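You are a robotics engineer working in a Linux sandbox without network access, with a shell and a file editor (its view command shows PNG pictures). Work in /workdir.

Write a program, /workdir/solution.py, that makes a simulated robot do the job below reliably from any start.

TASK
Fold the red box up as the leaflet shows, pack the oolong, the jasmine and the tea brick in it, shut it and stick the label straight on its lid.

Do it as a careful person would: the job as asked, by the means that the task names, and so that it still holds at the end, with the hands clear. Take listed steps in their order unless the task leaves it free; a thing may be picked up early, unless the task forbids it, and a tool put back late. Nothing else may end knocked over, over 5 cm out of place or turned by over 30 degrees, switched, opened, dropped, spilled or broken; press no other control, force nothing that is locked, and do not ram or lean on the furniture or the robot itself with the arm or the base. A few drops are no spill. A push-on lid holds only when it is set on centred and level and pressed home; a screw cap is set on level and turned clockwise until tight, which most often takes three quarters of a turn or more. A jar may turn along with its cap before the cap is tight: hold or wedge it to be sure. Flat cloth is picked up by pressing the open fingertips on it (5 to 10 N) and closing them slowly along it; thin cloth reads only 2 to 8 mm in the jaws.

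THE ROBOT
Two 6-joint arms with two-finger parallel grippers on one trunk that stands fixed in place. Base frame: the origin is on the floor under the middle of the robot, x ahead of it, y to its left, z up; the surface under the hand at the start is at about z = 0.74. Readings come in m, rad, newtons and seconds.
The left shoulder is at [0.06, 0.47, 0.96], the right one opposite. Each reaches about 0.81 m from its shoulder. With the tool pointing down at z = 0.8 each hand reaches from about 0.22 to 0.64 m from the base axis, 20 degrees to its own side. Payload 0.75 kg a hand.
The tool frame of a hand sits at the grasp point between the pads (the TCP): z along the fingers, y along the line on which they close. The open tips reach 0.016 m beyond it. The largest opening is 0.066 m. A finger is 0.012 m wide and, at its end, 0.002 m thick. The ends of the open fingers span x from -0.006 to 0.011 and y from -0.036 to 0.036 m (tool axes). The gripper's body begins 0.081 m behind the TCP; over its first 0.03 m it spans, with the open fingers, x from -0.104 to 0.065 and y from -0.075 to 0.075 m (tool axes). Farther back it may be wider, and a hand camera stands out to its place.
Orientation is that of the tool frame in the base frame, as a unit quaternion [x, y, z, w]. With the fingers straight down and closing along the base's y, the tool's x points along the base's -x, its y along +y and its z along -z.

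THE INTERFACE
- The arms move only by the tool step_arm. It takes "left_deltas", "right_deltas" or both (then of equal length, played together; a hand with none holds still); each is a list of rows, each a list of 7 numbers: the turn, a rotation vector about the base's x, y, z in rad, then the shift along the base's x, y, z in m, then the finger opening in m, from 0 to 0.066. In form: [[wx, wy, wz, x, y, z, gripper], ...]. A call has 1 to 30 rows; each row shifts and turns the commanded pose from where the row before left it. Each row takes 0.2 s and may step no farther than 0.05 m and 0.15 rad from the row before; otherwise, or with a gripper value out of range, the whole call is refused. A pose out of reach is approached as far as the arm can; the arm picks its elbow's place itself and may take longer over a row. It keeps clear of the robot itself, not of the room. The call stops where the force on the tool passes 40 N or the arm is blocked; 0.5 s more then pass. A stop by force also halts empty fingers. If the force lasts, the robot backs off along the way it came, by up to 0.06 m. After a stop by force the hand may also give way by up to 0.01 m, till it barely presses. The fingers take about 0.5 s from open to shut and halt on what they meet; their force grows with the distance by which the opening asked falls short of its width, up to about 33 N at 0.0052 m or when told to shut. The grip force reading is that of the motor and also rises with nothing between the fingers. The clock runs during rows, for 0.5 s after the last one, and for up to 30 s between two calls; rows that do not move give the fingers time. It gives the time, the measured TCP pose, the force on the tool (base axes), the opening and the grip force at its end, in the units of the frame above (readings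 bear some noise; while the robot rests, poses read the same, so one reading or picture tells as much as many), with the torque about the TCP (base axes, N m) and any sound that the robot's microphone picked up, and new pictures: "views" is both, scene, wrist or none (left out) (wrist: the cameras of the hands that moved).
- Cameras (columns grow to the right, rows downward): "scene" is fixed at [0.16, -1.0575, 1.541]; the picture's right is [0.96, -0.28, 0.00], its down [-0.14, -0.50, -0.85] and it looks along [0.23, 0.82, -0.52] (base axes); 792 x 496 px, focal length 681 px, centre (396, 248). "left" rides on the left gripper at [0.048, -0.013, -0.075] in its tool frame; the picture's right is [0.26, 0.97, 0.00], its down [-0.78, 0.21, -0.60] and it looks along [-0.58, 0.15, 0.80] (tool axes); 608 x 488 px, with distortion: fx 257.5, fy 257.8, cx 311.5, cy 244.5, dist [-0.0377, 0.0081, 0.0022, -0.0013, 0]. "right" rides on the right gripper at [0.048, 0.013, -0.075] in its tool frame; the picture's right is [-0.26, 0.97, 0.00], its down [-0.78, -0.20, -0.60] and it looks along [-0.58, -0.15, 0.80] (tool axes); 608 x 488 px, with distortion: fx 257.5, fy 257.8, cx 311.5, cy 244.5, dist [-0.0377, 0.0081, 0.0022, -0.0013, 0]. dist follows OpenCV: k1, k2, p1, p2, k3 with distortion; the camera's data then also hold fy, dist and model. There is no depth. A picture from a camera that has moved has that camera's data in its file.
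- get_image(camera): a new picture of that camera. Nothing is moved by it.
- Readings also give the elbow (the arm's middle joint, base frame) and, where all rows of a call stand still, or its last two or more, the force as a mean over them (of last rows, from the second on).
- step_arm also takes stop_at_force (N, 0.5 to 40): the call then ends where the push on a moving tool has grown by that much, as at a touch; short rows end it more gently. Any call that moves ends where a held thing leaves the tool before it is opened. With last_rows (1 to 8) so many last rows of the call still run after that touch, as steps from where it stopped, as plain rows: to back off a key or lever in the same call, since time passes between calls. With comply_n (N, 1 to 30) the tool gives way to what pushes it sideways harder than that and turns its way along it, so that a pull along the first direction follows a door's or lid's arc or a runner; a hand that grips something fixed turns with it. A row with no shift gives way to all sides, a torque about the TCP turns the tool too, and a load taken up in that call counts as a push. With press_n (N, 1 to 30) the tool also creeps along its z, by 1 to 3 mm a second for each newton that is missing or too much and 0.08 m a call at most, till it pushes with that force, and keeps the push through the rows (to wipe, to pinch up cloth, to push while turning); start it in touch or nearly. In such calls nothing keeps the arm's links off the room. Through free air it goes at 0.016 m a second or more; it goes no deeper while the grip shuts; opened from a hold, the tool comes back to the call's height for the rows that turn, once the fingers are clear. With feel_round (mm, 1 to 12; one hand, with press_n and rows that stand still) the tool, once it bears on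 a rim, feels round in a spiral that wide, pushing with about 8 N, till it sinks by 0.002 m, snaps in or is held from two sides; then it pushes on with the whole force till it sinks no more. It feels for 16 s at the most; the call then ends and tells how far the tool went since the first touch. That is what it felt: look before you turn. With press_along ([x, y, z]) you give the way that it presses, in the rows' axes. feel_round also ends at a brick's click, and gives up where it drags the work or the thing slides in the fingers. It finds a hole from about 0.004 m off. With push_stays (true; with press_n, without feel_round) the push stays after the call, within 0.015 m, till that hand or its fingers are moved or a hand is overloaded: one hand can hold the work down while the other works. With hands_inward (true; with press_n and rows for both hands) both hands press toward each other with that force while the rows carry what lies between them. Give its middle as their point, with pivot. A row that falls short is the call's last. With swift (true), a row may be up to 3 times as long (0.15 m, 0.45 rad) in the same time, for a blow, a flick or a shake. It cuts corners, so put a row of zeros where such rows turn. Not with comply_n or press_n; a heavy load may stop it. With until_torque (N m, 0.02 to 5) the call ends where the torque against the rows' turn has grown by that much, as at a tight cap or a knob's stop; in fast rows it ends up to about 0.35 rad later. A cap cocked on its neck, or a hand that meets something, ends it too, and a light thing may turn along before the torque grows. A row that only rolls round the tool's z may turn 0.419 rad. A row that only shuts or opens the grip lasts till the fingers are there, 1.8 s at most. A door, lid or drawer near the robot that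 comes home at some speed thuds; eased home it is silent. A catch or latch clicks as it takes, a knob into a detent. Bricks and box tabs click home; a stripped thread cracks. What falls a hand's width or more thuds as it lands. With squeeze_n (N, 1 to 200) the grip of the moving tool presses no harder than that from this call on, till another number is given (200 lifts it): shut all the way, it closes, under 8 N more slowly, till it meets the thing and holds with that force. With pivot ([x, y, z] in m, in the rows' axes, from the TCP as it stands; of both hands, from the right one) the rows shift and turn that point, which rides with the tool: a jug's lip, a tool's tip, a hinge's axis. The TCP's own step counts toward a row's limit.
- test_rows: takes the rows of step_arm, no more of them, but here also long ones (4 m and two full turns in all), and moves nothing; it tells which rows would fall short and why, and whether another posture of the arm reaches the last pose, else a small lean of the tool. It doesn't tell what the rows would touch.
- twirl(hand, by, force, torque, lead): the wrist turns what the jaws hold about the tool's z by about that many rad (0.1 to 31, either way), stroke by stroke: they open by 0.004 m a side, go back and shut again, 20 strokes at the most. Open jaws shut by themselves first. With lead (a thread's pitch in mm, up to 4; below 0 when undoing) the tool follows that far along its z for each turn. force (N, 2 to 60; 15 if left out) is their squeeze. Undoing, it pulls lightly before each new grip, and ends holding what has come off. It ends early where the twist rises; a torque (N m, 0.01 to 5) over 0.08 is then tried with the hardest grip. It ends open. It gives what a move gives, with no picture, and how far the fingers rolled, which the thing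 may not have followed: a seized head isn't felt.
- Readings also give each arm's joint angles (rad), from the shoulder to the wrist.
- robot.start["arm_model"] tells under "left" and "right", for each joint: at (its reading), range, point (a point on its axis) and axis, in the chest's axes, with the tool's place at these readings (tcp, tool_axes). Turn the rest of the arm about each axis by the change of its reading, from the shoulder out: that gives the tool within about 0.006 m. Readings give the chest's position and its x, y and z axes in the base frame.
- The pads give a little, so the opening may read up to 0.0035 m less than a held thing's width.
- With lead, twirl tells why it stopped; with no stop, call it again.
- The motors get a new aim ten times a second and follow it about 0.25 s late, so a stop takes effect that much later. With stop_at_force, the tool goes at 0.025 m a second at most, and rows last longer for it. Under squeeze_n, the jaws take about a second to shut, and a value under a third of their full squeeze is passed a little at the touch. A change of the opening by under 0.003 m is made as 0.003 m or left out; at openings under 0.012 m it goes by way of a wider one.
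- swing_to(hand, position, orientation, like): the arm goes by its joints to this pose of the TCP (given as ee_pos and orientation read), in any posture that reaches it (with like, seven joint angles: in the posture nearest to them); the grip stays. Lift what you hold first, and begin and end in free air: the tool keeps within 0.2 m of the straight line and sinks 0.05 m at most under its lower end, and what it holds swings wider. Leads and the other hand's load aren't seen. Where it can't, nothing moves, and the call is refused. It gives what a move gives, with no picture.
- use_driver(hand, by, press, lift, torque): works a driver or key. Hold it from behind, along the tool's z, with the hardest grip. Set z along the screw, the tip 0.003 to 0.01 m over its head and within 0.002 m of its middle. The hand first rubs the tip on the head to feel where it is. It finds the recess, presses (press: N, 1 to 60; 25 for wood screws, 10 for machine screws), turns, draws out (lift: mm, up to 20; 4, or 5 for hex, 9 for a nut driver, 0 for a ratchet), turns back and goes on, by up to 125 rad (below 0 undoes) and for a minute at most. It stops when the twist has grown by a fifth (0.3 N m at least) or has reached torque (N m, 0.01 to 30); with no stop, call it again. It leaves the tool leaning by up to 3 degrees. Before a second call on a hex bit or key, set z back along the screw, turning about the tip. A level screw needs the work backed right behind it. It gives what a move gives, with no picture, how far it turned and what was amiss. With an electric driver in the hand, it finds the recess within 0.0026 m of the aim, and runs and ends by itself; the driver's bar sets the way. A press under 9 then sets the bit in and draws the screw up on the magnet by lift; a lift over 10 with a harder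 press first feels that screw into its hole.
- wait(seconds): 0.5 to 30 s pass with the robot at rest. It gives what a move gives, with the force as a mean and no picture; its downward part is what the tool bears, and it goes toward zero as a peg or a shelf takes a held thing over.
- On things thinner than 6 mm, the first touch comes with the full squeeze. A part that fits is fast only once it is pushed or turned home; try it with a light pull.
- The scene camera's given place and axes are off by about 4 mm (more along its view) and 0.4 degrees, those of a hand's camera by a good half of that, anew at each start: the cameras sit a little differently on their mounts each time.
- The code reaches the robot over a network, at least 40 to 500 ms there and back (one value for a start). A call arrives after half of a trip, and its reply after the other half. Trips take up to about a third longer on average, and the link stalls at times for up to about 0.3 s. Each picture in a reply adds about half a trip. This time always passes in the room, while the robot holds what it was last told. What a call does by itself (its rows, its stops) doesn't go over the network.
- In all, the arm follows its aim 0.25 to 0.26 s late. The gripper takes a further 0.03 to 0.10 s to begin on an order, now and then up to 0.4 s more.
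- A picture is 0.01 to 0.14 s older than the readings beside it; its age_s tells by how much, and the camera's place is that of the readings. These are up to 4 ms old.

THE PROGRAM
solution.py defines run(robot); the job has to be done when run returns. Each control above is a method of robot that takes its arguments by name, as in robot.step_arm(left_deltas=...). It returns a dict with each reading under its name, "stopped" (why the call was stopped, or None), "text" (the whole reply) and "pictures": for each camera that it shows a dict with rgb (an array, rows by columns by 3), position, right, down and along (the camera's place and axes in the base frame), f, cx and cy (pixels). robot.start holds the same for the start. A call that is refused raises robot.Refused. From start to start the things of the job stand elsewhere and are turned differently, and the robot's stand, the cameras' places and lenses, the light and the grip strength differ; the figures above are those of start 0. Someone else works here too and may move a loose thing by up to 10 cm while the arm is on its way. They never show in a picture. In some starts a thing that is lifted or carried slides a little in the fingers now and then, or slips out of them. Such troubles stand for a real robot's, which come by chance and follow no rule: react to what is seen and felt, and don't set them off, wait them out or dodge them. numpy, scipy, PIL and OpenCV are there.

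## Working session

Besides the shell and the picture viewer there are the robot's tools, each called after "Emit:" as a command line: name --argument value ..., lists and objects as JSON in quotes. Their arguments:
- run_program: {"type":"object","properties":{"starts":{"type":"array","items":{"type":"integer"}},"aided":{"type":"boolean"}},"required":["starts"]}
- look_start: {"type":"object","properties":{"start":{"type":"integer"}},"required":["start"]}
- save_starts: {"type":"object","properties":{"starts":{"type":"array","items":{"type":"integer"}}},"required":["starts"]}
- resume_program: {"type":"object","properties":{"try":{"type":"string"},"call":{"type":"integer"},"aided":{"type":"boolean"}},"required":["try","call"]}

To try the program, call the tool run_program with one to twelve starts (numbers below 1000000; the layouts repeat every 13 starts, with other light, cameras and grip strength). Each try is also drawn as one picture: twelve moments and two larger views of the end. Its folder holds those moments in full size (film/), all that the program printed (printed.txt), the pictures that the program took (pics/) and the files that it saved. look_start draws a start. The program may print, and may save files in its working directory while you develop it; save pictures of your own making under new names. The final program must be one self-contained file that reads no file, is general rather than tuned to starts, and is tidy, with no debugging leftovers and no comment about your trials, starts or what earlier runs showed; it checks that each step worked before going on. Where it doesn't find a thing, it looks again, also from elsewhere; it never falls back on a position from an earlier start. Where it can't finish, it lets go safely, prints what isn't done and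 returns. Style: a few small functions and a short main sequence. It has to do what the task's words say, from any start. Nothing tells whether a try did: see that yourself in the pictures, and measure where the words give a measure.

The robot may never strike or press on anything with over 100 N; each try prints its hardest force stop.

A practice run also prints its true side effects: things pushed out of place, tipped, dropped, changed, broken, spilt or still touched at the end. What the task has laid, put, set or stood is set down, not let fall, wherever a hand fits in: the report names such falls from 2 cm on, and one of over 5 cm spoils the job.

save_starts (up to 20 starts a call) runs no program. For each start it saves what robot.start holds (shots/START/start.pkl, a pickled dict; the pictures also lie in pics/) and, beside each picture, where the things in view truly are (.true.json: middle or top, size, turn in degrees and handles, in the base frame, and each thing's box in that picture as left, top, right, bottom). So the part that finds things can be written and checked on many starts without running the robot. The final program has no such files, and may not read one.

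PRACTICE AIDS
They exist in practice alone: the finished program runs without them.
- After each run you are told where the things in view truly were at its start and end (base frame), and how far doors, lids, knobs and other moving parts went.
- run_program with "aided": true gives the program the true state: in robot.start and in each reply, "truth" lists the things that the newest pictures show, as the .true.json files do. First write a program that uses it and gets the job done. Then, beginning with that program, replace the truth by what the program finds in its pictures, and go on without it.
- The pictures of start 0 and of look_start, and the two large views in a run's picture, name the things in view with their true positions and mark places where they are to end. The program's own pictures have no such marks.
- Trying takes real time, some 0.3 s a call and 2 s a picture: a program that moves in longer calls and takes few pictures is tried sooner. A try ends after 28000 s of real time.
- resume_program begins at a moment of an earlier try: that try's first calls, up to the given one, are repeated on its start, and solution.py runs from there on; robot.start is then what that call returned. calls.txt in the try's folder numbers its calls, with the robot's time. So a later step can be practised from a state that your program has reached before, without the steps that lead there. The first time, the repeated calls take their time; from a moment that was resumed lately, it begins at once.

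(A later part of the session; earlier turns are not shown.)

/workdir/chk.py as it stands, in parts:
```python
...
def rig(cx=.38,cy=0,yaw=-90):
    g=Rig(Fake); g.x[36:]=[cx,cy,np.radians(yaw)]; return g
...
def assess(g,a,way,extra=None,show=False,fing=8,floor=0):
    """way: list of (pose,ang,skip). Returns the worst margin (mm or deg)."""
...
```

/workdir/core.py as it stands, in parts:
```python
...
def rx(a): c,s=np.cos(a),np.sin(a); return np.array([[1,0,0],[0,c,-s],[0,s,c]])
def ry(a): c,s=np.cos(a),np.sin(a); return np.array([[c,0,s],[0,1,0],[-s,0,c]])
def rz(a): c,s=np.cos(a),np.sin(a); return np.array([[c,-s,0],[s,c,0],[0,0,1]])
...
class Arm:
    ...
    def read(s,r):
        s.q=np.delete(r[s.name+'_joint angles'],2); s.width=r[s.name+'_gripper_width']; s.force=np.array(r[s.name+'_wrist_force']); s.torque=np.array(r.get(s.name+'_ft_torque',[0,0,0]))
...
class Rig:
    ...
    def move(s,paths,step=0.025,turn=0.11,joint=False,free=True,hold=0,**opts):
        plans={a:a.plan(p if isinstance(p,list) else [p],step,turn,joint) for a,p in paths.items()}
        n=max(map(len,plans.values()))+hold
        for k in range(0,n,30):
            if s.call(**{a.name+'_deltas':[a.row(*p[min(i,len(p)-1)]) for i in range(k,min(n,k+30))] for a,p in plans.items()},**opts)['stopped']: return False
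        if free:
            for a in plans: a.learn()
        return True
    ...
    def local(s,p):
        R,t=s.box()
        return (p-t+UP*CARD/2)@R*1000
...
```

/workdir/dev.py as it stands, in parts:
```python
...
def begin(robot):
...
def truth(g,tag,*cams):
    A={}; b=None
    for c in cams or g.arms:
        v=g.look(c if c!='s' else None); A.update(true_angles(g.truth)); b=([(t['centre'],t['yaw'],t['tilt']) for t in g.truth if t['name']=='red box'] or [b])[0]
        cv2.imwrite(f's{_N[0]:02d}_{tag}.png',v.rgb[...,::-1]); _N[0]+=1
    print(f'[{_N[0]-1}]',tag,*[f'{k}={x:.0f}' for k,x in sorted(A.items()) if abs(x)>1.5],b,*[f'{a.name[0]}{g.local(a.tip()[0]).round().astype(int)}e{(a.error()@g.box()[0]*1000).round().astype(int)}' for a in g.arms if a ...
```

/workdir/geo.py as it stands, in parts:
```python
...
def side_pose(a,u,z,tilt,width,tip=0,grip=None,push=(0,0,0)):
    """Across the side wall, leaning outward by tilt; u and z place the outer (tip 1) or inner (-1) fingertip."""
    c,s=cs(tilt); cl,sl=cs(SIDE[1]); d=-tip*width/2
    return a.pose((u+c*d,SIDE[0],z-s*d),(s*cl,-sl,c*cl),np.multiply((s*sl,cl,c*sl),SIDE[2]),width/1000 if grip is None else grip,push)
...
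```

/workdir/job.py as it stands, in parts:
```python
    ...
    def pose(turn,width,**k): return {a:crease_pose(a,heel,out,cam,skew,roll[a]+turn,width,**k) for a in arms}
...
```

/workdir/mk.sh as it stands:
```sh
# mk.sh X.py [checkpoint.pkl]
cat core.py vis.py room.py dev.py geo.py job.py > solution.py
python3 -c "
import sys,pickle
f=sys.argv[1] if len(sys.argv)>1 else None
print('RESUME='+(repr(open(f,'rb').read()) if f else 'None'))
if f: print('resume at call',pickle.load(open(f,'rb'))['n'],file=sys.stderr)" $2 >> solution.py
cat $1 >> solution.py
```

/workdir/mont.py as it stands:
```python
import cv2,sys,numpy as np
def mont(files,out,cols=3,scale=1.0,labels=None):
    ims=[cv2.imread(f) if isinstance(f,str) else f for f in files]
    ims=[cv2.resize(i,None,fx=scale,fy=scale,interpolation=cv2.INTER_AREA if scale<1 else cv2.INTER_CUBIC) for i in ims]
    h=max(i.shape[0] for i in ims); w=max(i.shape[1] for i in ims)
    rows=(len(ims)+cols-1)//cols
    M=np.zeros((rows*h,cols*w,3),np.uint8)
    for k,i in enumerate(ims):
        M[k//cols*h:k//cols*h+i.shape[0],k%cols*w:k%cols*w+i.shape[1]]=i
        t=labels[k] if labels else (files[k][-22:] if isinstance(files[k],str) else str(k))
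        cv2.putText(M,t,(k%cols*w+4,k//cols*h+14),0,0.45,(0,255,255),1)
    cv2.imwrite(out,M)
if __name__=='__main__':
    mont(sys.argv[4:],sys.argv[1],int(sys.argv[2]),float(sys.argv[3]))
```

```bash
cd /workdir && cat vis.py room.py dev.py e.py chk.py
```

```text
# ---------------------------------------------------------------- the blank
CARD=0.0026
def _mirror(poly): return [(-u,v) for u,v in poly][::-1]
def _sym(half): return half+_mirror(half)
def _flip(poly): return [(u,-v) for u,v in poly][::-1]
_EAR=[(90,54.5),(135,54.5),(138.5,58),(138.5,85),(114,100),(90,101)]
_SIDE={'outer':('base',93.3,[(93.3,-52.7),(144.3,-52.7),(144.3,52.7),(93.3,52.7)]),
       'top':('outer',144.3,[(144.3,-49.7),(151,-49.5),(151,49.5),(144.3,49.7)]),
       'inner':('top',151,[(151,-49.5),(201,-46.5),(201,46.5),(151,49.5)]),
       'bear':('back',90,_EAR),'fear':('front',90,_flip(_EAR)),
       'wing':('lid',82.5,[(82.5,105),(94,109.5),(108,121.5),(118,135),(126,150),(126,184),(82.5,198)])}
PANELS={'base':(None,None,None,_sym([(93.3,-51.5),(93.3,51.5)])),
        'front':('base',(0,-51.5),(-1,0,0),_sym([(0,-92),(7.8,-95.2),(11,-103),(90,-103),(90,-51.5)])),
        'back':('base',(0,51.5),(1,0,0),_sym([(90,51.5),(90,102.1)])),
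        'lid':('back',(0,102.1),(1,0,0),_sym([(82.5,102.1),(82.5,202)])),
        'tuck':('lid',(0,202),(1,0,0),_sym([(78.5,202),(78.5,229.5),(76,239),(69,246.5),(58.5,249.5)]))}
for _n,(_p,_u,_poly) in _SIDE.items():
    for _s,_k in ((1,'R'),(-1,'L')):
        PANELS[_n+_k]=(_p+_k if _p in _SIDE else _p,(_s*_u,0),(0,-_s,0),_poly if _s>0 else _mirror(_poly))
def panel_poses(ang):
    T={}
    for n,(par,piv,axis,_) in PANELS.items():
        if par is None: T[n]=(np.eye(3),np.zeros(3)); continue
        Rp,tp=T[par]; a=np.radians(ang.get(n,0.)); R=rx(a*axis[0]) if axis[0] else ry(a*axis[1]); c=np.array([*piv,0])/1000
        T[n]=(Rp@R,tp+Rp@(c-R@c))
    return T
def _samples(step=4.):
    S=[]
    for k,(n,(_,_,_,poly)) in enumerate(PANELS.items()):
        P=np.array(poly,float)
        for a,b in zip(P,np.roll(P,-1,0)):
            L=np.linalg.norm(b-a)
            if L<3: continue
            m=max(1,int(L/step)); t=(b-a)/L
            for f in (np.arange(m)+.5)/m: S.append([k,*((a+f*(b-a))/1000),*t])
    return np.array(S)
SAMPLES=_samples(); SK=SAMPLES[:,0].astype(int)
def model_points(ang):
    T=panel_poses(ang); Rs=np.array([T[n][0] for n in PANELS])[SK]; ts=np.array([T[n][1] for n in PANELS])[SK]
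    return ts+np.einsum('nij,nj->ni',Rs[:,:,:2],SAMPLES[:,1:3]),np.einsum('nij,nj->ni',Rs[:,:,:2],SAMPLES[:,3:5]),Rs[:,:,2]
class View:
    def __init__(s,pic):
        s.rgb=np.asarray(pic['rgb']); s.p=np.array(pic['position'],float)
        U,_,Vt=np.linalg.svd(np.array([pic['right'],pic['down'],pic['along']]).T); s.R=U@Vt
        s.f=np.array([pic['f'],pic.get('fy',pic['f'])]); s.c=np.array([pic['cx'],pic['cy']])-0.5; s.dist=pic.get('dist',[0]*5)
        s.h,s.w=s.rgb.shape[:2]
        im=cv2.GaussianBlur(s.rgb.astype(np.float32),(0,0),0.8); s.im=im
        r,g,b=np.moveaxis(im+6,2,0)
        s.redness=np.log(r/g)-0.35*np.log(g/b)
        s.bright=im.max(2); s.hidden=np.zeros((s.h,s.w),np.uint8)
    def classify(s):
        kind=np.where(s.redness>0.43,1.,np.where(s.bright>70,-1.,0.))*(s.bright>42)*(s.hidden==0)
        s.kind=cv2.resize(kind.astype(np.float32),(s.w//4,s.h//4),interpolation=cv2.INTER_AREA)
    def pix(s,Q):
        z=np.maximum(Q[...,2],0.005); x=Q[...,0]/z; y=Q[...,1]/z; k1,k2,p1,p2,_=s.dist
        r=np.minimum(x*x+y*y,4.); g=1+k1*r+k2*r*r
        cx,cy=np.clip(x,-2,2),np.clip(y,-2,2)
        return np.stack([x*g+2*p1*cx*cy+p2*(r+2*cx*cx),y*g+p1*(r+2*cy*cy)+2*p2*cx*cy],-1)*s.f+s.c
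    def project(s,P): return s.pix((np.asarray(P)-s.p)@s.R)
    def rays(s,px):
        px=np.asarray(px,float).reshape(-1,2); t=(px-s.c)/s.f; x=t.copy()
        for _ in range(6): x+=t-(s.pix(np.c_[x,np.ones(len(x))])-s.c)/s.f
        return np.c_[x,np.ones(len(x))]@s.R.T
    def on_plane(s,px,z):
        d=s.rays(px); return s.p+d*((z-s.p[2])/d[:,2])[:,None]
def sample(img,px):
    return cv2.remap(img,px[...,0].astype(np.float32),px[...,1].astype(np.float32),cv2.INTER_LINEAR,borderMode=cv2.BORDER_REPLICATE)
def silhouette(view,Q,N):
    m=np.zeros((view.h,view.w),np.uint8)
    for side in (-1,0,1):
        q=Q+side*N*CARD/2; px=np.clip(view.pix(q)*8,-1e5,1e5).astype(np.int32)
        for k in range(len(PANELS)):
            a=px[(SK==k)&(q[:,2]>0.01)]
            if len(a)>2: cv2.fillPoly(m,[a],1,shift=3)
    return m
def edge_matches(view,A,o,ang,reach):
    P,T,N=model_points(ang); Q,T,N=P@A.T+o,T@A.T,N@A.T
    px=view.pix(Q); t=view.pix(Q+T*1e-3)-px; t/=np.linalg.norm(t,axis=1)[:,None]+1e-9
    n=np.c_[t[:,1],-t[:,0]]
    n*=-np.sign(((view.pix(Q+np.cross(N,T)*1e-3)-px)*n).sum(1))[:,None]
    side=np.sign(((view.pix(Q+N*1e-3)-px)*n).sum(1))
    px=view.pix(Q+side[:,None]*N*CARD/2)
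    i=np.flatnonzero((Q[:,2]>0.02)&(px>3).all(1)&(px<[view.w-4,view.h-4]).all(1))
    if len(i): i=i[sample(silhouette(view,Q,N).astype(np.float32),px[i,None]+n[i,None]*np.array([2.2,3.5,5.])[:,None]).max(1)<0.3]
    if len(i)==0: return i,side[i],n[i],px[i]
    d=np.arange(-reach-4,reach+4.1,1.); line=px[i,None]+n[i,None]*d[:,None]
    red=sample(view.redness,line)
    lit=(sample(view.bright,line)>42)&(sample(view.hidden,line)==0)&(line>0).all(2)&(line<[view.w-1,view.h-1]).all(2)
    a,b=red[:,:-8],red[:,8:]; slope=np.maximum(red[:,3:-5]-red[:,5:-3],0)
    good=(np.maximum(a,red[:,2:-6])>0.5)&(np.minimum(b,red[:,6:-2])<0.36)&(a>0.36)&lit[:,:-8]&lit[:,8:]
    score=np.where(good,slope/(1+(d[4:-4]/reach)**2),0)
    j=score.argmax(1); found=score.max(1)>0.04
    w=np.where(np.abs(np.arange(score.shape[1])-j[:,None])<=2,slope**2,0)+1e-12
    off=(w*d[4:-4]).sum(1)/w.sum(1)
    i,off=i[found],off[found]
    return i,side[i],n[i],px[i]+n[i]*off[:,None]
def fit_box(view,A0,o0,S,ang,free):
    """Box pose in the camera's axes and the free fold angles, from the red outline."""
    names=list(free); x=np.zeros(6+len(names)); prior=np.zeros((len(x),len(x)))
    prior[:6,:6]=np.linalg.inv(S); prior[6:,6:]=np.diag([free[n]**-2. for n in names]); eps=np.r_[[1e-5]*6,[1e-3]*len(names)]
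    def state(x):
        D=expm(x[:3])
        return D@A0,D@o0+x[3:6],{**ang,**{n:ang.get(n,0)+x[6+k] for k,n in enumerate(names)}}
    for reach in (36,28,20,14,10,7,5,4,3):
        i,side,n,tgt=edge_matches(view,*state(x),reach)
        if len(i)<12: return None
        def res(x):
            A,o,a=state(x); P,_,N=model_points(a)
            return ((view.pix((P[i]+side[:,None]*N[i]*CARD/2)@A.T+o)-tgt)*n).sum(1)
        r0=res(x); J=np.stack([(res(x+d)-r0)/e for e,d in zip(eps,np.diag(eps))],1); dx=np.zeros(len(x))
        for it in range(5):
            c=max(0.8,reach/(2+it)); w=1/(1+((r0+J@dx)/c)**2)**2/(c*c*8)
            H=J.T@(J*w[:,None])+prior; dx=-np.linalg.solve(H,J.T@(w*r0)+prior@x)
        x=x+dx; r=r0+J@dx
    A,o,a=state(x); cov=np.linalg.inv(H)
    return dict(A=A,o=o,ang=a,n=int((np.abs(r)<1.5).sum()),rms=float(np.sqrt(np.mean(np.minimum(r*r,4)))),cov=cov,x=x,sd={n:cov[6+k,6+k]**.5 for k,n in enumerate(names)})
def _corners(poly,step=20.):
    P=np.array(poly,float)
    return np.vstack([np.linspace(a,b,int(np.linalg.norm(b-a)/step)+1,endpoint=False) for a,b in zip(P,np.roll(P,-1,0))])/1000
CORNERS={n:_corners(p[3]) for n,p in PANELS.items()}
def cover(view,A,o,poses):
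    """The box as this view would show it, at a quarter of the picture's size."""
    m=np.zeros(view.kind.shape,np.uint8)
    Q=np.vstack([CORNERS[n]@R[:,:2].T+t for n,(R,t) in poses.items()])@A.T+o
    px=np.clip((view.pix(Q)-1.5)*2,-1e5,1e5).astype(np.int32); k=0
    for C in CORNERS.values():
        a=px[k:k+len(C)][Q[k:k+len(C),2]>0.01]; k+=len(C)
        if len(a)>2: cv2.fillPoly(m,[a],1,shift=3)
    return m
# ---------------------------------------------------------------- keeping clear
def grid(lo,hi,step):
    return np.stack(np.meshgrid(*[np.linspace(a,b,int((b-a)/step)+2 if b>a else 1) for a,b in zip(lo,hi)],indexing='ij'),-1).reshape(-1,len(lo))
def _sheet(poly):
    P=np.array(poly,np.float32); inner=[p for p in grid(P.min(0),P.max(0),16) if cv2.pointPolygonTest(P,tuple(map(float,p)),True)>4]
    return np.vstack([_corners(poly,8.),np.reshape(inner,(-1,2))/1000])
SHEETS={n:_sheet(p[3]) for n,p in PANELS.items()}
CUBE=grid((-1,-1,-1),(1,1,1),3)
def hand_parts(side,width):
    """Middles and half sizes of the blocks that enclose a hand, in its tool axes; the fingers come last."""
    h=width*500
    B=[(-22,22,-75,75,-105,-81),(-28,28,-32,32,-215,-105),(-104,-22,-22,22,-135,-84),(22,65,-13*side-14,-13*side+14,-98,-70)]
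    for x0,x1,t,z0,z1 in ((-20,20,34,-81,-55),(-16,17,26,-55,-30),(-12,15,17,-30,-9),(-7,12,10,-9,6),(-3,10,4,6,16)):
        B+=[(x0,x1,h,h+t,z0,z1),(x0,x1,-h-t,-h,z0,z1)]
    B=np.reshape(B,(-1,3,2))/1000
    return B.mean(2),np.ptp(B,axis=2)/2
def hand_points(a,q,width):
    p,R=a.tool(q); mid,half=hand_parts(a.side,width)
    return p+np.vstack([m+grid(-h,h,.022) for m,h in zip(mid,half)])@R.T
def box_points(g,ang,skip=()):
    Rb,tb=g.box()
    P=[SHEETS[n]@R[:,:2].T+t for n,(R,t) in panel_poses(ang).items() if n not in skip and (R[2,2]<.999 or t[2]>.002)]
    return np.vstack([np.zeros((0,3)),*P])@Rb.T+tb
def gaps(a,q,width,points):
    """How far each block of the hand stays from the points, the table and the robot's own platform."""
    p,R=a.tool(q); mid,half=hand_parts(a.side,width)
    L=(points-p)@R; L=L[(np.abs(L+[.02,0,.1])<[.15,.14,.18]).all(1)]
    C=p+(mid[:,None]+half[:,None]*CUBE)@R.T
    d=np.minimum(C[...,2]-TABLE,np.maximum(C[...,0]-.17,C[...,2]-.84)).min(1)
    if len(L): d=np.minimum(d,np.linalg.norm(np.maximum(np.abs(L[:,None]-mid)-half,0),axis=2).min(0))
    return np.minimum(d,.06)
def obstacles(g,a):
    b=g.other(a)
    return np.vstack([box_points(g,g.ang),hand_points(b,b.q,b.width),*g.fixed.values()])
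def flipped(q): return np.r_[q[:3],wrap(q[3]+np.pi),-q[4],wrap(q[5]+np.pi)]
def turns_over(qa,qb): return qa[4]*qb[4]<0 or (min(abs(qa[4]),abs(qb[4]))<.25 and abs(qa[3]-qb[3])>.5)
def route(g,a,goal,width):
    """The shortest chain of joint moves to goal, by way of raised poses, that keeps clear of everything."""
    points=obstacles(g,a); width=max(width,a.grip)
    def gap(q): return gaps(a,q,width,points).min()-a.load
    nodes=[a.aim,goal]
    for q in (a.aim,goal):
        p,R=a.tip(q); home=unit([.06-p[0],.47*a.side-p[1],0])
        nodes+=[a.solve(p+d,R,q) for d in (UP*.05,UP*.12,-R[:,2]*.07,UP*.08+home*.08,UP*.16+home*.12)]
    nodes+=[np.array([q0,-.1,1.5,0,q4,0]) for q0 in (.4,.8) for q4 in (1.2,.5,-.5)]
    nodes+=[np.r_[.6,-.1,1.4,q[3:]] for q in (a.aim,goal)]
    nodes=[q for q in nodes if q is not None]; room=[gap(q) for q in nodes]
    def free(i,j):
        qa,qb=nodes[i],nodes[j]; n=int(np.abs(qb-qa)@[30,30,20,10,12,6])+2
        want=.04 if turns_over(qa,qb) else .022
        return all(gap(qa+(qb-qa)*k/n)>min(want,room[i]+.002*k,room[j]+.002*(n-k))-.004 for k in range(1,n))
    N=np.array(nodes); cost=np.abs(N[:,None]-N)@[3,3,2,1,1,.5]+.3
    cost[:,[k>1 and d<.022 for k,d in enumerate(room)]]=np.inf; known=set()
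    while True:
        length,before=dijkstra(np.where(np.isfinite(cost),cost,0),indices=0,return_predecessors=True)
        if np.isinf(length[1]): raise Failed(f'the {a.name} hand finds no free way')
        chain=[1]
        while chain[0]: chain.insert(0,before[chain[0]])
        for step in zip(chain,chain[1:]):
            if step not in known and not free(*step): cost[step]=np.inf; break
            known.add(step)
        else: return [nodes[k] for k in chain[1:]]
def travel(g,a,pose,then=()):
    """Through free air to a pose, in a posture from which the hand can go on to the poses in then."""
    goal=a.posture([pose,*then]); width=a.grip if pose[2] is None else pose[2]; way=[]
    def run():
        if way and not g.move({a:[(*a.tip(q),width,np.zeros(3),q) for q in way]},step=.045,turn=.14,joint=True): raise Failed(f'the {a.name} hand met something on its way')
        way.clear()
    for q in route(g,a,goal,width):
        if turns_over(way[-1] if way else a.aim,q): run(); a.swing(q)
        else: way.append(q)
    if not way and abs(a.grip-width)>.002: way.append(goal)
    run()
def ease(qs):
    """Degrees that the joints keep from their limits, a straight elbow and a straight wrist."""
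    d=np.degrees(qs)
    return min(d[:,2].min()-40,np.abs(d[:,4]).min()-10,(np.degrees(HI)-d)[:,[1,2,4]].min()*1.5,(d-np.degrees(LO))[:,4].min()*1.5,172-np.abs(d[:,[3,5]]).max())
def merit(a,poses,points):
    """The least margin, in mm or degrees, with which the hand can go through the poses."""
    options=a.postures(poses)
    if not options: return -50.
    qs=max(options,key=ease); q=qs[0]; least=ease(qs)
    for pose in poses:
        q=a.solve(*pose[:2],q); d=gaps(a,q,pose[2] or 0,points)*1000
        least=min(least,d[:4].min()-4,d[4:-4].min()+8,d[-4:].min()+14)
    return least
NAMES={'front wall':'front','back wall':'back','lid':'lid','tuck flap':'tuck'}
for _w,_k in (('left','L'),('right','R')):
    NAMES.update({f'{_w} front ear':'fear'+_k,f'{_w} back ear':'bear'+_k,f'{_w} outer wall':'outer'+_k,f'{_w} wall top':'top'+_k,f'{_w} inner wall':'inner'+_k,f'{_w} lid wing':'wing'+_k})
def true_angles(T): return {NAMES[t['name'][8:]]:t['now'] for t in T or [] if 'now' in t}
def true_box(T):
    b=[t for t in T or [] if t['name']=='red box']
    return np.array([*b[0]['centre'][:2],np.radians(b[0]['yaw'])]) if b else None
_N=[0]
def overlay(view,A,o,ang):
    im=view.rgb[...,::-1].copy(); Q=model_points(ang)[0]@A.T+o
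    for p,z in zip(view.pix(Q),Q[:,2]):
        if z>0.01 and np.abs(p).max()<5000: cv2.circle(im,tuple(np.round(p).astype(int).tolist()),0,(255,255,0),-1)
    return im
def snap(g,tag,arm=None,save=True):
    v=g.look(arm); A=true_angles(g.truth); b=[t for t in g.truth or [] if t['name']=='red box']
    print(f'[{_N[0]}] {tag}:',' '.join(f'{k}={a:.0f}' for k,a in sorted(A.items()) if abs(a)>1.5),(b[0]['centre'],b[0]['yaw'],b[0]['tilt']) if b else '',
          ' '.join(f'{a.name[0]}{g.local(a.tip()[0]).round().astype(int)}e{(a.error()@g.box()[0]*1000).round().astype(int)}' for a in g.arms if a.tip()[0][2]<0.95))
    if save: cv2.imwrite(f's{_N[0]:02d}_{tag}.png',v.rgb[...,::-1]); _N[0]+=1
    return v
def calibrate(g):
    L,R=g.arms
    for a in g.arms: g.fit_fingers(g.look(a,g.robot.start['pictures'][a.name]))
    for k,(x,y,z,fw,inw,roll) in enumerate([(.30,.14,.92,0,.1,.3),(.36,.13,.86,.2,.5,1.5),(.24,.13,.85,.6,.1,.5),(.40,.15,.86,-.4,.4,1.3),(.34,.2,.85,.1,.9,2.2)]):
        c=g.at(0,0)
        g.move({a:(np.array([x+c[0]-.36,y*a.side+c[1],z]),frame([fw,-a.side*inw,-1],[-np.cos(roll),a.side*np.sin(roll),0])) for a in g.arms},step=.04,joint=True)
        for a in g.arms:
            v=g.look(a); f=g.track(v); None
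    f=g.track(g.look())

class Counter:
    def __init__(s,robot): s._r=robot; s.n=0; s.start=robot.start; s.Refused=robot.Refused
    def __getattr__(s,k):
        f=getattr(s._r,k)
        def call(**a):
            s.n+=1; return f(**a)
        return call
def ckpt(g,name):
    d=dict(n=g.robot.n,rig={k:v for k,v in g.__dict__.items() if k not in('robot','reply','left','right','arms','truth')},arms=[{k:v for k,v in a.__dict__.items() if k!='rig'} for a in g.arms])
    pickle.dump(d,open(f'ck_{name}.pkl','wb')); print(f'CKPT {name} call {g.robot.n}')
def begin(robot):
    g=Rig.__new__(Rig); robot=Counter(robot)
    if RESUME:
        d=pickle.loads(RESUME); g.__dict__.update(d['rig']); g.robot=robot; g.reply=robot.start; robot.n=d['n']
        g.left,g.right=g.arms=tuple(Arm.__new__(Arm) for _ in range(2))
        for a,s in zip(g.arms,d['arms']): a.__dict__.update(s); a.rig=g
        return g
    g.__init__(robot)
    g.x[36:]=true_box(robot.start['truth']); g.P[36:,36:]=np.diag([.001,.001,.01])**2
    calibrate(g); true_things(g); ckpt(g,'cal')
    return g
SIZE={'oolong':(.046,.046,.036),'jasmine':(.046,.046,.036),'tea brick':(.076,.032,.022)}
def block(xy,yaw,lo,hi): return grid(lo,hi,.015)@rz(yaw).T+[xy[0],xy[1],TABLE]
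def put_down(g,name,xy,yaw):
    g.things[name]=np.r_[xy[:2],yaw]; l,w,h=SIZE[name]; g.fixed[name]=block(xy,yaw,(-l/2,-w/2,h/2),(l/2,w/2,h))
def true_things(g):
    g.things={}
    for t in g.robot.start['truth']:
        if t['name'] in SIZE: put_down(g,t['name'],t['centre'],np.radians(t['yaw']))
        if t['name']=='label':
            g.label=np.r_[t['centre'][:2],np.radians(t['yaw'])]
            g.fixed['dispenser']=np.vstack([block(t['centre'],np.radians(t['yaw']),(-.055,.015,.02),(.055,.15,.085)),block(t['centre'],np.radians(t['yaw']),(-.037,-.023,.075),(.037,.023,.075))])
def truth(g,tag,*cams):
    A={}; b=None
    for c in cams or g.arms:
        v=g.look(c if c!='s' else None); A.update(true_angles(g.truth)); b=([(t['centre'],t['yaw'],t['tilt']) for t in g.truth if t['name']=='red box'] or [b])[0]
        cv2.imwrite(f's{_N[0]:02d}_{tag}.png',v.rgb[...,::-1]); _N[0]+=1
    print(f'[{_N[0]-1}]',tag,*[f'{k}={x:.0f}' for k,x in sorted(A.items()) if abs(x)>1.5],b,*[f'{a.name[0]}{g.local(a.tip()[0]).round().astype(int)}e{(a.error()@g.box()[0]*1000).round().astype(int)}' for a in g.arms if a.tip()[0][2]<0.86]); return A
def run(robot):
    g=begin(robot); L,R=g.arms; g.ang['front']=80
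    travel(g,R,stroke_pose(R,-18,12,75,.03)); stroke(g,R,-18,12,24,12,5); unstroke(g,R,-18,12,14); g.move({R:stroke_pose(R,-18,12,75,.03)}); truth(g,'front',R)
    g.ang['front']=86
    raise_side(g,R); ckpt(g,'raisedR')
    roll_side(g,R); ckpt(g,'sideR')
    g.move({R:side_pose(R,90,26,4,40)},free=False,hold=2,squeeze_n=200); truth(g,'open',R)
for _f in ('core','vis','room','dev','geo','job'): exec(open(f'/workdir/{_f}.py').read())
PART=['rail','motor','d405','cam']+[f'f{k}{s}' for k in (4,3,2,1,0) for s in '+-']
class Fake:
    start={s+k:v for s in('left','right') for k,v in(('_joint angles',[.9,.2,0,1.3,0,1.6,.9]),('_gripper_width',.066),('_wrist_force',[0,0,0]))}
def rig(cx=.38,cy=0,yaw=-90):
    g=Rig(Fake); g.x[36:]=[cx,cy,np.radians(yaw)]; return g
def joints(qs):
    d=np.degrees(qs)
    return min(d[:,2].min()-42,np.abs(d[:,4]).min()-12,(np.degrees(HI)-d)[:,[1,2,4]].min()*1.5,(d-np.degrees(LO))[:,4].min()*1.5,170-np.abs(d[:,[3,5]]).max())
def assess(g,a,way,extra=None,show=False,fing=8,floor=0):
    """way: list of (pose,ang,skip). Returns the worst margin (mm or deg)."""
    opts=a.postures([w[0] for w in way])
    if not opts:
        if show: print('NO WAY',[None if (q:=a.solve(*w[0][:2])) is None else np.degrees(q).round().astype(int).tolist() for w in way])
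        return -60-10*sum(a.solve(*w[0][:2]) is None for w in way)
    qs=max(opts,key=joints); m=joints(qs); q=qs[0]; soft=[m]
    for pose,ang,skip in way:
        q=min(qs,key=lambda k:np.linalg.norm(a.tip(k)[0]-pose[0])+np.abs(a.tip(k)[1]-pose[1]).sum()*.1) if show else a.solve(*pose[:2],q)
        w=pose[2] or 0; E=np.zeros((0,3)) if extra is None else extra
        d=gaps(a,q,w,np.vstack([box_points(g,ang,skip),E]))*1000; d[4:]+=fing; d[-4:]+=fing
        if skip: d[:4]=np.minimum(d[:4],gaps(a,q,w,box_points(g,ang))[:4]*1000)
        p,R=a.tool(q); mid,half=hand_parts(a.side,w); low=((p+(mid[:4,None]+half[:4,None]*CUBE)@R.T)[...,2].min()-TABLE)*1000
        soft+=[d.min(),low-floor]
        if show: print(' ',{k:round(v) for k,v in ang.items() if k in show},np.degrees(q).round().astype(int),'low %d'%low,*[f'{PART[k]}:{d[k]:.0f}' for k in np.argsort(d)[:3] if d[k]<30])
    if show: print('  joints',round(m))
    soft=np.array(soft); return -3*np.log(np.exp(-soft/3).sum())
def optimise(fun,x0,sd,n=250,seed=0):
    r=np.random.default_rng(seed); x=np.array(x0,float); b=fun(x); sd=np.array(sd,float)
    for k in range(n):
        y=x+sd*r.normal(size=len(x))*(1-.85*k/n)*(r.random(len(x))<.45); c=fun(y)
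        if c>b: x,b=y,c
    return round(b,1),x.round()
```

```bash
cd /workdir && ls runs/037_start7 runs/037_start7/pics | head -80; tail -40 runs/037_start7/printed.txt | cut -c1-260
```

```text
runs/037_start7:
calls.txt
ck_raisedR.pkl
ck_sideR.pkl
film
film.png
o273.png
pics
printed.txt
s00_stroked.png
s01_front.png
s02_caught.png
s03_raised.png
s04_let.png
s05_up.png
s06_down.png
s07_near.png
s08_pinched.png
s09_dragged.png
s10_dragged.png
s11_open.png
solution.py

runs/037_start7/pics:
309_right.json
309_right.png
318_right.json
318_right.png
321_right.json
321_right.png
323_right.json
323_right.png
328_right.json
328_right.png
333_right.json
333_right.png
337_right.json
337_right.png
341_right.json
341_right.png
343_right.json
343_right.png
345_right.json
345_right.png
347_right.json
347_right.png
352_right.json
352_right.png
356_right.json
356_right.png
358_right.json
358_right.png
  width 0.0027
[0] stroked bearL=88 bearR=86 fearL=88 fearR=85 innerL=19 innerR=19 ([0.383, 0.027, 0.741], -92.0, 0) l[-92  11   7]e[-1 -2  1] r[ 93 -15  13]e[2 3 1]
[1] front bearL=88 bearR=86 fearL=88 fearR=85 innerL=19 ([0.383, 0.027, 0.742], -92.0, 0) l[-92  11   7]e[-1 -2  1] r[ 92 -16  73]e[ 1  2 -2]
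   see [(6, 1.5)] innerR=20/19 [ -3.    0.8 -24.6]
[2] caught bearL=89 bearR=86 fearL=88 fearR=85 innerL=19 innerR=54 outerR=7 topR=12 ([0.384, 0.029, 0.741], -92.0, 0) l[-94  12   7]e[-3 -2  1] r[153 -20  30]e[3 2 0]
  width 0.0019
[3] raised bearL=89 fearL=88 fearR=89 innerL=19 innerR=19 outerL=3 outerR=86 ([0.383, 0.029, 0.746], -93.0, 3) l[-93  12   7]e[-2 -2  1] r[ 90 -23  86]e[ 3 -1  0]
[4] let back=89 bearL=89 fearL=88 innerL=19 innerR=29 ([0.383, 0.028, 0.743], -93.0, 1) l[-93  12   7]e[-2 -2  1]
CKPT raisedR call 286
[5] up bearL=89 fearL=88 fearR=89 innerL=19 innerR=40 outerR=84 topR=4 ([0.383, 0.028, 0.741], -93.0, 0) l[-93  12   7]e[-2 -2  1] r[114 -22  83]e[2 0 1]
[6] down bearL=89 bearR=90 fearL=88 fearR=90 innerL=19 innerR=116 outerR=90 topR=12 ([0.383, 0.028, 0.741], -93.0, 0) l[-93  12   7]e[-2 -2  1] r[ 87 -21  34]e[0 1 2]
[7] near bearL=89 bearR=90 fearL=88 fearR=90 innerL=19 innerR=135 outerR=91 topR=25 ([0.383, 0.028, 0.741], -93.0, 0) l[-93  12   7]e[-2 -2  1] r[ 84 -20  28]e[-2  2  5]
  width 0.0109
[8] pinched bearL=89 bearR=90 fearL=88 fearR=90 innerL=19 innerR=128 outerR=91 topR=45 ([0.383, 0.028, 0.741], -93.0, 0) l[-93  12   7]e[-2 -2  1] r[ 88 -21  28]e[-2  1  4]
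  width 0.0104
[9] dragged bearL=89 bearR=90 fearL=88 fearR=90 innerL=19 innerR=122 outerR=90 topR=55 ([0.381, 0.027, 0.741], -93.0, 0) l[-92  11   7]e[-1 -2  1] r[ 89 -25  21]e[-1 -3 -1]
  width 0.0097
[10] dragged bearL=89 bearR=90 fearL=88 fearR=90 innerL=19 innerR=122 outerR=90 topR=56 ([0.381, 0.027, 0.741], -93.0, 0) l[-92  11   7]e[-1 -3  1] r[ 90 -24  24]e[ 0 -2  2]
CKPT sideR call 304
[11] open bearL=89 bearR=89 fearL=88 fearR=89 innerL=19 innerR=110 outerR=87 topR=39 ([0.381, 0.027, 0.742], -93.0, 0) l[-92  11   7]e[-1 -3  1] r[ 89 -22  27]e[-1  0  1]
```

```bash
cd /workdir && python3 mont.py v/a.png 2 1.0 runs/037_start7/s06_down.png runs/037_start7/s08_pinched.png runs/037_start7/s10_dragged.png runs/037_start7/s11_open.png; ls start0/pics; ls runs/037_start7/film
```

```text
000_left.json
000_left.png
000_right.json
000_right.png
000_scene.json
000_scene.png
00_428s.png
01_452s.png
02_452s.png
03_475s.png
04_501s.png
05_501s.png
06_528s.png
07_528s.png
08_558s.png
09_588s.png
10_588s.png
11_602s.png
```

View /workdir/v/a.png

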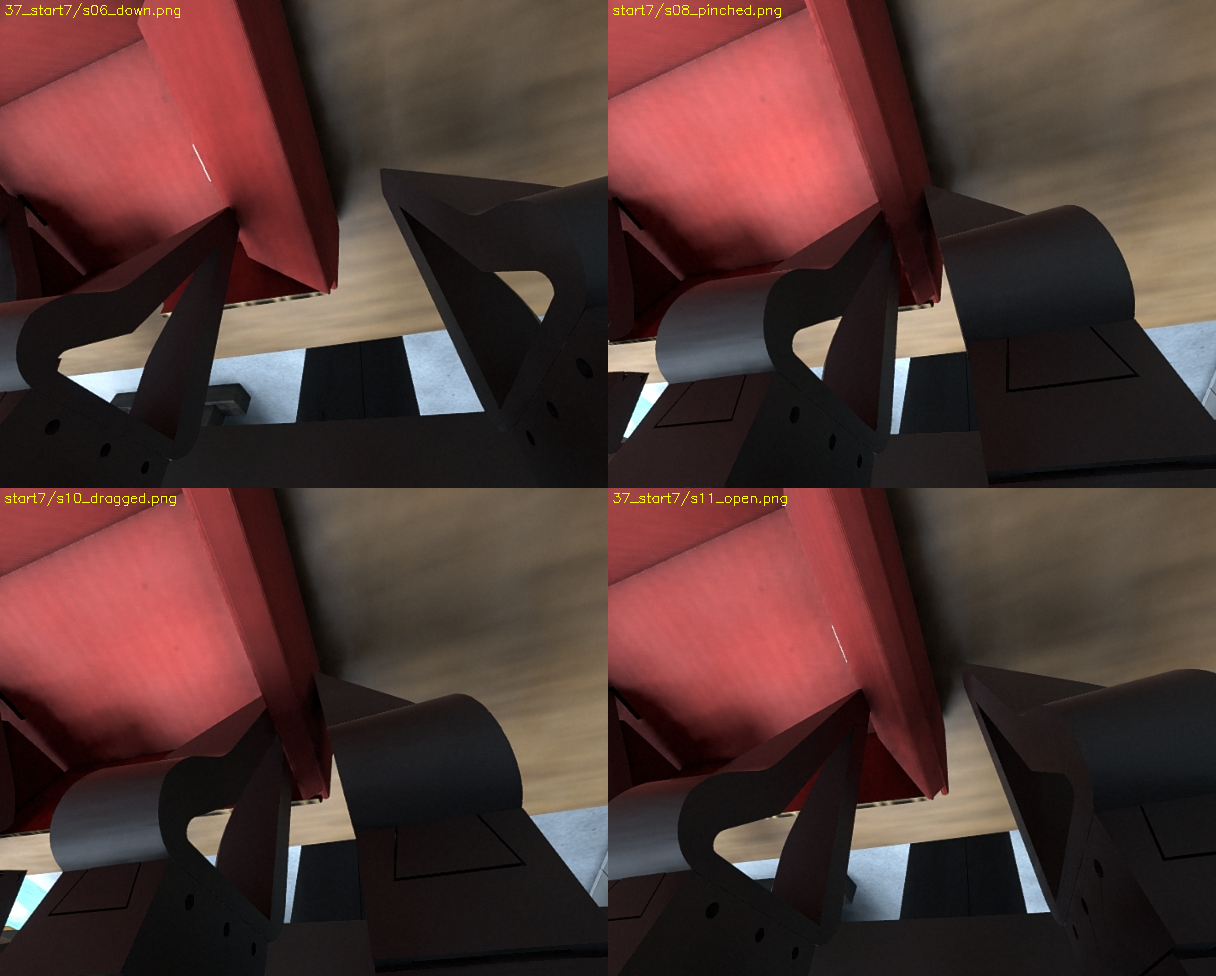

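```bash
cd /workdir
cat >> geo.py <<'E'
def latch_pose(a,u,v,z,turn,tilt,lean,width=66,push=(0,0,0)):
    """One fingertip at (u,v,z) on the inner wall; the other lies outward at turn 0 and along the wall at turn 90."""
    M=ry(np.radians(-lean))@rx(np.radians(tilt))@rz(np.radians(turn))
    return a.pose(np.array([u,v,z])+M[:,0]*width/2,M[:,2],M[:,1],width/1000,push)
E
cat > t.py <<'E'
exec(open('/workdir/chk.py').read())
g=rig(.38,.027,-93)
base=dict(front=88,back=89,bearL=88,bearR=90,fearL=88,fearR=90,innerL=19)
for a in g.arms:
  k=a.name[0].upper()
  ang={**base,'outer'+k:90,'top'+k:50,'inner'+k:125}
  way=[(latch_pose(a,*p),ang,('outer'+k,'top'+k,'inner'+k,'bear'+k,'fear'+k)) for p in ((80,-22,32,0,6,-4),(78,-24,34,25,12,8),(77,-26,36,50,22,18),(77,-26,36,70,25,24),(78,-26,36,82,24,25),(79,-26,31,84,20,25))]
  print(assess(g,a,way,show=['x']))
  for w in way:
    p,R=w[0][:2]; print(g.local(p+R[:,1]*.033),g.local(p-R[:,1]*.033))
E
python3 t.py
```

```text
NO WAY [[48, 30, 104, -2, 39, -133], [54, 33, 96, -19, 51, -144], [60, 37, 90, -33, 60, -158], [62, 42, 83, 143, -67, 2], [62, 44, 80, -36, 69, 168], [61, 46, 77, -32, 71, 163]]
-60
[-80. -22.  32.] [-145.8  -22.    27.4]
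[-78. -24.  34.] [-136.4    3.3   48.1]
[-77. -26.  36.] [-111.5   20.9   67.1]
[-77. -26.  36.] [-87.   30.2  69.1]
[-78. -26.  36.] [-75.1  33.7  64. ]
[-79. -26.  31.] [-75.8  35.7  54.3]
NO WAY [[54, 35, 93, -4, 45, -120], [59, 40, 82, -17, 60, -136], [63, 46, 72, -29, 71, -155], [65, 52, 62, 147, -80, 3], [65, 55, 57, -32, 83, 169], [64, 57, 54, -28, 85, 165]]
-60
[145.8 -22.   27.4] [ 80. -22.  32.]
[136.4   3.3  48.1] [ 78. -24.  34.]
[111.5  20.9  67.1] [ 77. -26.  36.]
[87.  30.2 69.1] [ 77. -26.  36.]
[75.1 33.7 64. ] [ 78. -26.  36.]
[75.8 35.7 54.3] [ 79. -26.  31.]
```

```bash
cd /workdir && cat > e.py <<'E'
def run(robot):
    g=begin(robot); L,R=g.arms; a=R; g.loud=1
    for sq,push,z in ((14,24,34),(30,28,44)):
        g.move({a:side_pose(a,90,z,4,16)},free=False,hold=2,squeeze_n=200); g.move({a:side_pose(a,90,z,4,0)},free=False,hold=4,squeeze_n=sq)
        g.move({a:side_pose(a,90,z-2,4,0,push=(0,0,-push))},free=False,step=.004,hold=2); truth(g,'pushed',a)
    for tilt in (-14,22):
        g.move({a:side_pose(a,90,42,4,16)},free=False,hold=2,squeeze_n=200); g.move({a:side_pose(a,90,42,4,0)},free=False,hold=4,squeeze_n=30)
        g.move({a:side_pose(a,90,41,tilt,0,push=(0,0,-14))},free=False,turn=.05,hold=2); truth(g,'rolled',a)
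    g.move({a:side_pose(a,90,30,4,16)},free=False,hold=2,squeeze_n=200)
    g.move({a:side_pose(a,90,28,4,40)},free=False,hold=2,squeeze_n=200); truth(g,'open',R)
    g.move({a:side_pose(a,90,80,4,50)},free=False,step=.006,hold=2); truth(g,'away',R)
E
sh mk.sh e.py runs/037_start7/ck_sideR.pkl
```

```text
resume at call 304
```

Emit:
resume_program --try "037_start7" --call 304 --aided true

```text
start 7: the program ran to its end; ended at 639 s after 21 calls; force stops 0; side effects: gift box is still touched; gift box left back ear is still touched; gift box left side is still touched; picture: runs/038_start7/film.png
truly, at the start (base frame, m): red box middle [0.358, -0.025, 0.741], turned -88.0 degrees; oolong middle [0.382, 0.275, 0.758], turned -54.0 degrees; red box inside top [0.362, -0.025, 0.743], turned -88.0 degrees; jasmine middle [0.301, 0.354, 0.758], turned 36.0 degrees; tea brick middle [0.54, 0.345, 0.751], turned 130.0 degrees; label middle [0.579, -0.317, 0.815], turned -82.0 degrees; red box front wall middle [0.281, -0.029, 0.741], turned to 0.0 degrees (shut 90.0, open 0.0); red box right outer wall middle [0.363, -0.144, 0.741], turned to -0.0 degrees (shut 90.0, open 0.0); red box right front ear middle [0.287, -0.141, 0.741], turned to -0.0 degrees (shut 90.0, open 0.0); red box back wall middle [0.435, -0.022, 0.741], turned to -0.0 degrees (shut 90.0, open 0.0); red box right wall top middle [0.364, -0.173, 0.741], turned to -0.0 degrees (shut 90.0, open 0.0); red box right back ear middle [0.438, -0.134, 0.741], turned to 0.0 degrees (shut 90.0, open 0.0); red box right inner wall middle [0.365, -0.201, 0.741], turned to 0.0 degrees (shut 90.0, open 0.0); red box left outer wall middle [0.353, 0.094, 0.741], turned to -0.0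 degrees (shut 90.0, open 0.0); red box left front ear middle [0.278, 0.084, 0.741], turned to -0.0 degrees (shut 90.0, open 0.0); red box lid middle [0.51, -0.019, 0.741], turned to -0.0 degrees (shut 90.0, open 0.0)
truly, at the end (base frame, m): red box middle [0.377, 0.023, 0.743], turned -94.0 degrees; oolong middle [0.406, 0.418, 0.758], turned -53.0 degrees; red box inside top [0.381, 0.023, 0.744], turned -94.0 degrees; jasmine middle [0.301, 0.354, 0.758], turned 36.0 degrees; tea brick middle [0.54, 0.345, 0.751], turned 130.0 degrees; label middle [0.579, -0.317, 0.815], turned -82.0 degrees; red box left back ear middle [0.413, 0.112, 0.766], turned to 88.9 degrees (shut 90.0, open 0.0); red box left outer wall middle [0.386, 0.142, 0.742], turned to 1.6 degrees (shut 90.0, open 0.0); red box left front ear middle [0.353, 0.116, 0.767], turned to 88.1 degrees (shut 90.0, open 0.0); red box right inner wall middle [0.37, -0.077, 0.8], turned to 74.1 degrees (shut 90.0, open 0.0); red box left wall top middle [0.388, 0.171, 0.742], turned to 0.4 degrees (shut 90.0, open 0.0); red box right wall top middle [0.368, -0.1, 0.789], turned to 33.4 degrees (shut 90.0, open 0.0); red box right front ear middle [0.34, -0.065, 0.77], turned to 87.0 degrees (shut 90.0, open 0.0); red box right outer wall middle [0.369, -0.085, 0.765], turned to 52.2 degrees (shut 90.0, open 0.0); red box right lid wing middle [0.424, -0.079, 0.846], turned to -1.2 degrees (shut 90.0, open 0.0); red box left inner wall middle [0.39, 0.197, 0.751], turned to 18.7 degrees (shut 90.0, open 0.0)
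truly, parts that move: red box front wall turns from 90 (shut) to 0 (open) degrees: 0 at the start, 0 to 85.8 on the way, 85.8 at the end; red box right outer wall turns from 90 (shut) to 0 (open) degrees: -0 at the start, -0 to 90.6 on the way, 52.2 at the end; red box right front ear turns from 90 (shut) to 0 (open) degrees: -0 at the start, -0 to 90.3 on the way, 87 at the end; red box back wall turns from 90 (shut) to 0 (open) degrees: -0 at the start, -0 to 89.3 on the way, 89 at the end; red box right wall top turns from 90 (shut) to 0 (open) degrees: -0 at the start, -0.7 to 60.1 on the way, 33.4 at the end; red box right back ear turns from 90 (shut) to 0 (open) degrees: 0 at the start, 0 to 90.1 on the way, 88.9 at the end; red box right inner wall turns from 90 (shut) to 0 (open) degrees: 0 at the start, 0 to 138.3 on the way, 74.1 at the end; red box left outer wall turns from 90 (shut) to 0 (open) degrees: -0 at the start, -0 to 4.7 on the way, 1.6 at the end
  10. ] w8.5 g20.3 p[ 92.6 -29.1  23.6] e[ 2.6 -7.1 -8.4] r[-1.6 -0.6 -0.2]
[0] pushed bearL=89 bearR=90 fearL=88 fearR=90 innerL=19 innerR=120 outerR=90 topR=60 ([0.378, 0.025, 0.741], -94.0, 0) l[-88   9   7]e[ 2 -5  1] r[ 93 -29  24]e[ 3 -7 -8]
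    309 r F[-7.1  1.1  0. ] T[-18.1 -15.1  -1. ] w17.4 g1.7 p[ 89.  -23.6  45.5] e[-1.  -1.6  1.5] r[-0.4 -0.2  0.3]
    310 r F[-3.3  0.8 -0.7] T[ -9.4 -43.6   1. ] w9.3 g32.9 p[ 91.5 -21.1  45.6] e[1.5 0.9 1.6] r[-0.4 -0.5  0.2]
    311 r F[-18.   11.2  21.2] T[  4.8 -47.8   4. ] w8.2 g29.9 p[ 93.6 -25.6  35.7] e[ 3.6 -3.6 -6.3] r[-1.4 -0.5 -0.4]
[1] pushed bearL=89 bearR=90 fearL=88 fearR=90 innerL=19 innerR=121 outerR=90 topR=59 ([0.376, 0.024, 0.741], -95.0, 0) l[-88   8   7]e[ 3 -5  1] r[ 94 -26  36]e[ 4 -4 -6]
    313 r F[ 4.  -2.2 -6.9] T[ 0.9 19.1  0. ] w15.3 g2.8 p[ 89.8 -22.6  40.6] e[-0.2 -0.6 -1.4] r[-0.4 -0.2 -0.1]
    314 r F[-0.5  1.   0.6] T[-18.3 -29.1   1. ] w8.8 g33.6 p[ 91.6 -20.3  41.6] e[ 1.6  1.7 -0.4] r[-0.2 -0.4 -0.1]
    315 r F[13.8 -1.5 13.7] T[27.4 78.8  8. ] w10.2 g33.0 p[ 93.5 -22.7  37. ] e[ 3.5 -0.7 -4. ] r[-2.   1.  -1.8]
[2] rolled bearL=89 bearR=90 fearL=88 fearR=90 innerL=19 innerR=119 outerR=90 topR=60 ([0.378, 0.025, 0.741], -94.0, 0) l[-89   9   7]e[ 1 -4  1] r[ 94 -23  37]e[ 4 -1 -4]
    317 r F[-11.3   5.3  -3.9] T[ -9.6 -24.6  -1. ] w14.7 g2.2 p[ 89.3 -24.7  41.3] e[-0.7 -2.7 -0.7] r[-0.6 -0.1  0.3]
    318 r F[-9.7  4.8  0.7] T[-21.9 -53.4 -10. ] w8.8 g33.1 p[ 90.8 -23.   41.8] e[ 0.8 -1.  -0.2] r[-0.3 -0.3  0.2]
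    319 r F[-18.5  10.1  -0.9] T[-32.6 -58.    1. ] w12.4 g32.9 p[ 91.6 -25.5  40. ] e[ 1.6 -3.5 -1. ] r[-0.1 -1.1  1. ]
[3] rolled bearL=89 bearR=90 fearL=88 fearR=90 innerL=19 innerR=130 outerR=90 topR=36 ([0.377, 0.024, 0.741], -94.0, 0) l[-87   9   7]e[ 3 -5  1] r[ 92 -25  40]e[ 2 -3 -1]
    321 r F[11.  -5.7  2.9] T[ 4.7 22.3 -2. ] w16.4 g1.5 p[ 90.  -23.9  31.6] e[-0.  -1.9  1.6] r[-0.4 -0.3  0.1]
    322 r F[ 1.1 -0.9  4.1] T[-19.1 -16.2  -1. ] w40.4 g0.3 p[ 87.2 -21.7  31.1] e[-2.8  0.3  3.1] r[0.2 0.4 0.3]
[4] open bearL=89 bearR=89 fearL=88 fearR=89 innerL=19 innerR=100 outerR=85 topR=40 ([0.377, 0.023, 0.741], -94.0, 0) l[-87   9   6]e[ 3 -5  0] r[ 87 -22  31]e[-3  0  3]
    324 r F[ 1.  -0.  -6.1] T[18.  17.1  1. ] w49.9 g0.1 p[ 89.8 -22.9  80.8] e[-0.2 -0.9  0.8] r[-0.2 -0.3  0. ]
[5] away bearL=89 fearL=88 fearR=87 innerL=19 innerR=74 outerL=2 outerR=52 topR=33 ([0.377, 0.023, 0.743], -94.0, 1) l[-88   9   6]e[ 3 -5  0] r[ 90 -23  81]e[ 0 -1  1]
```

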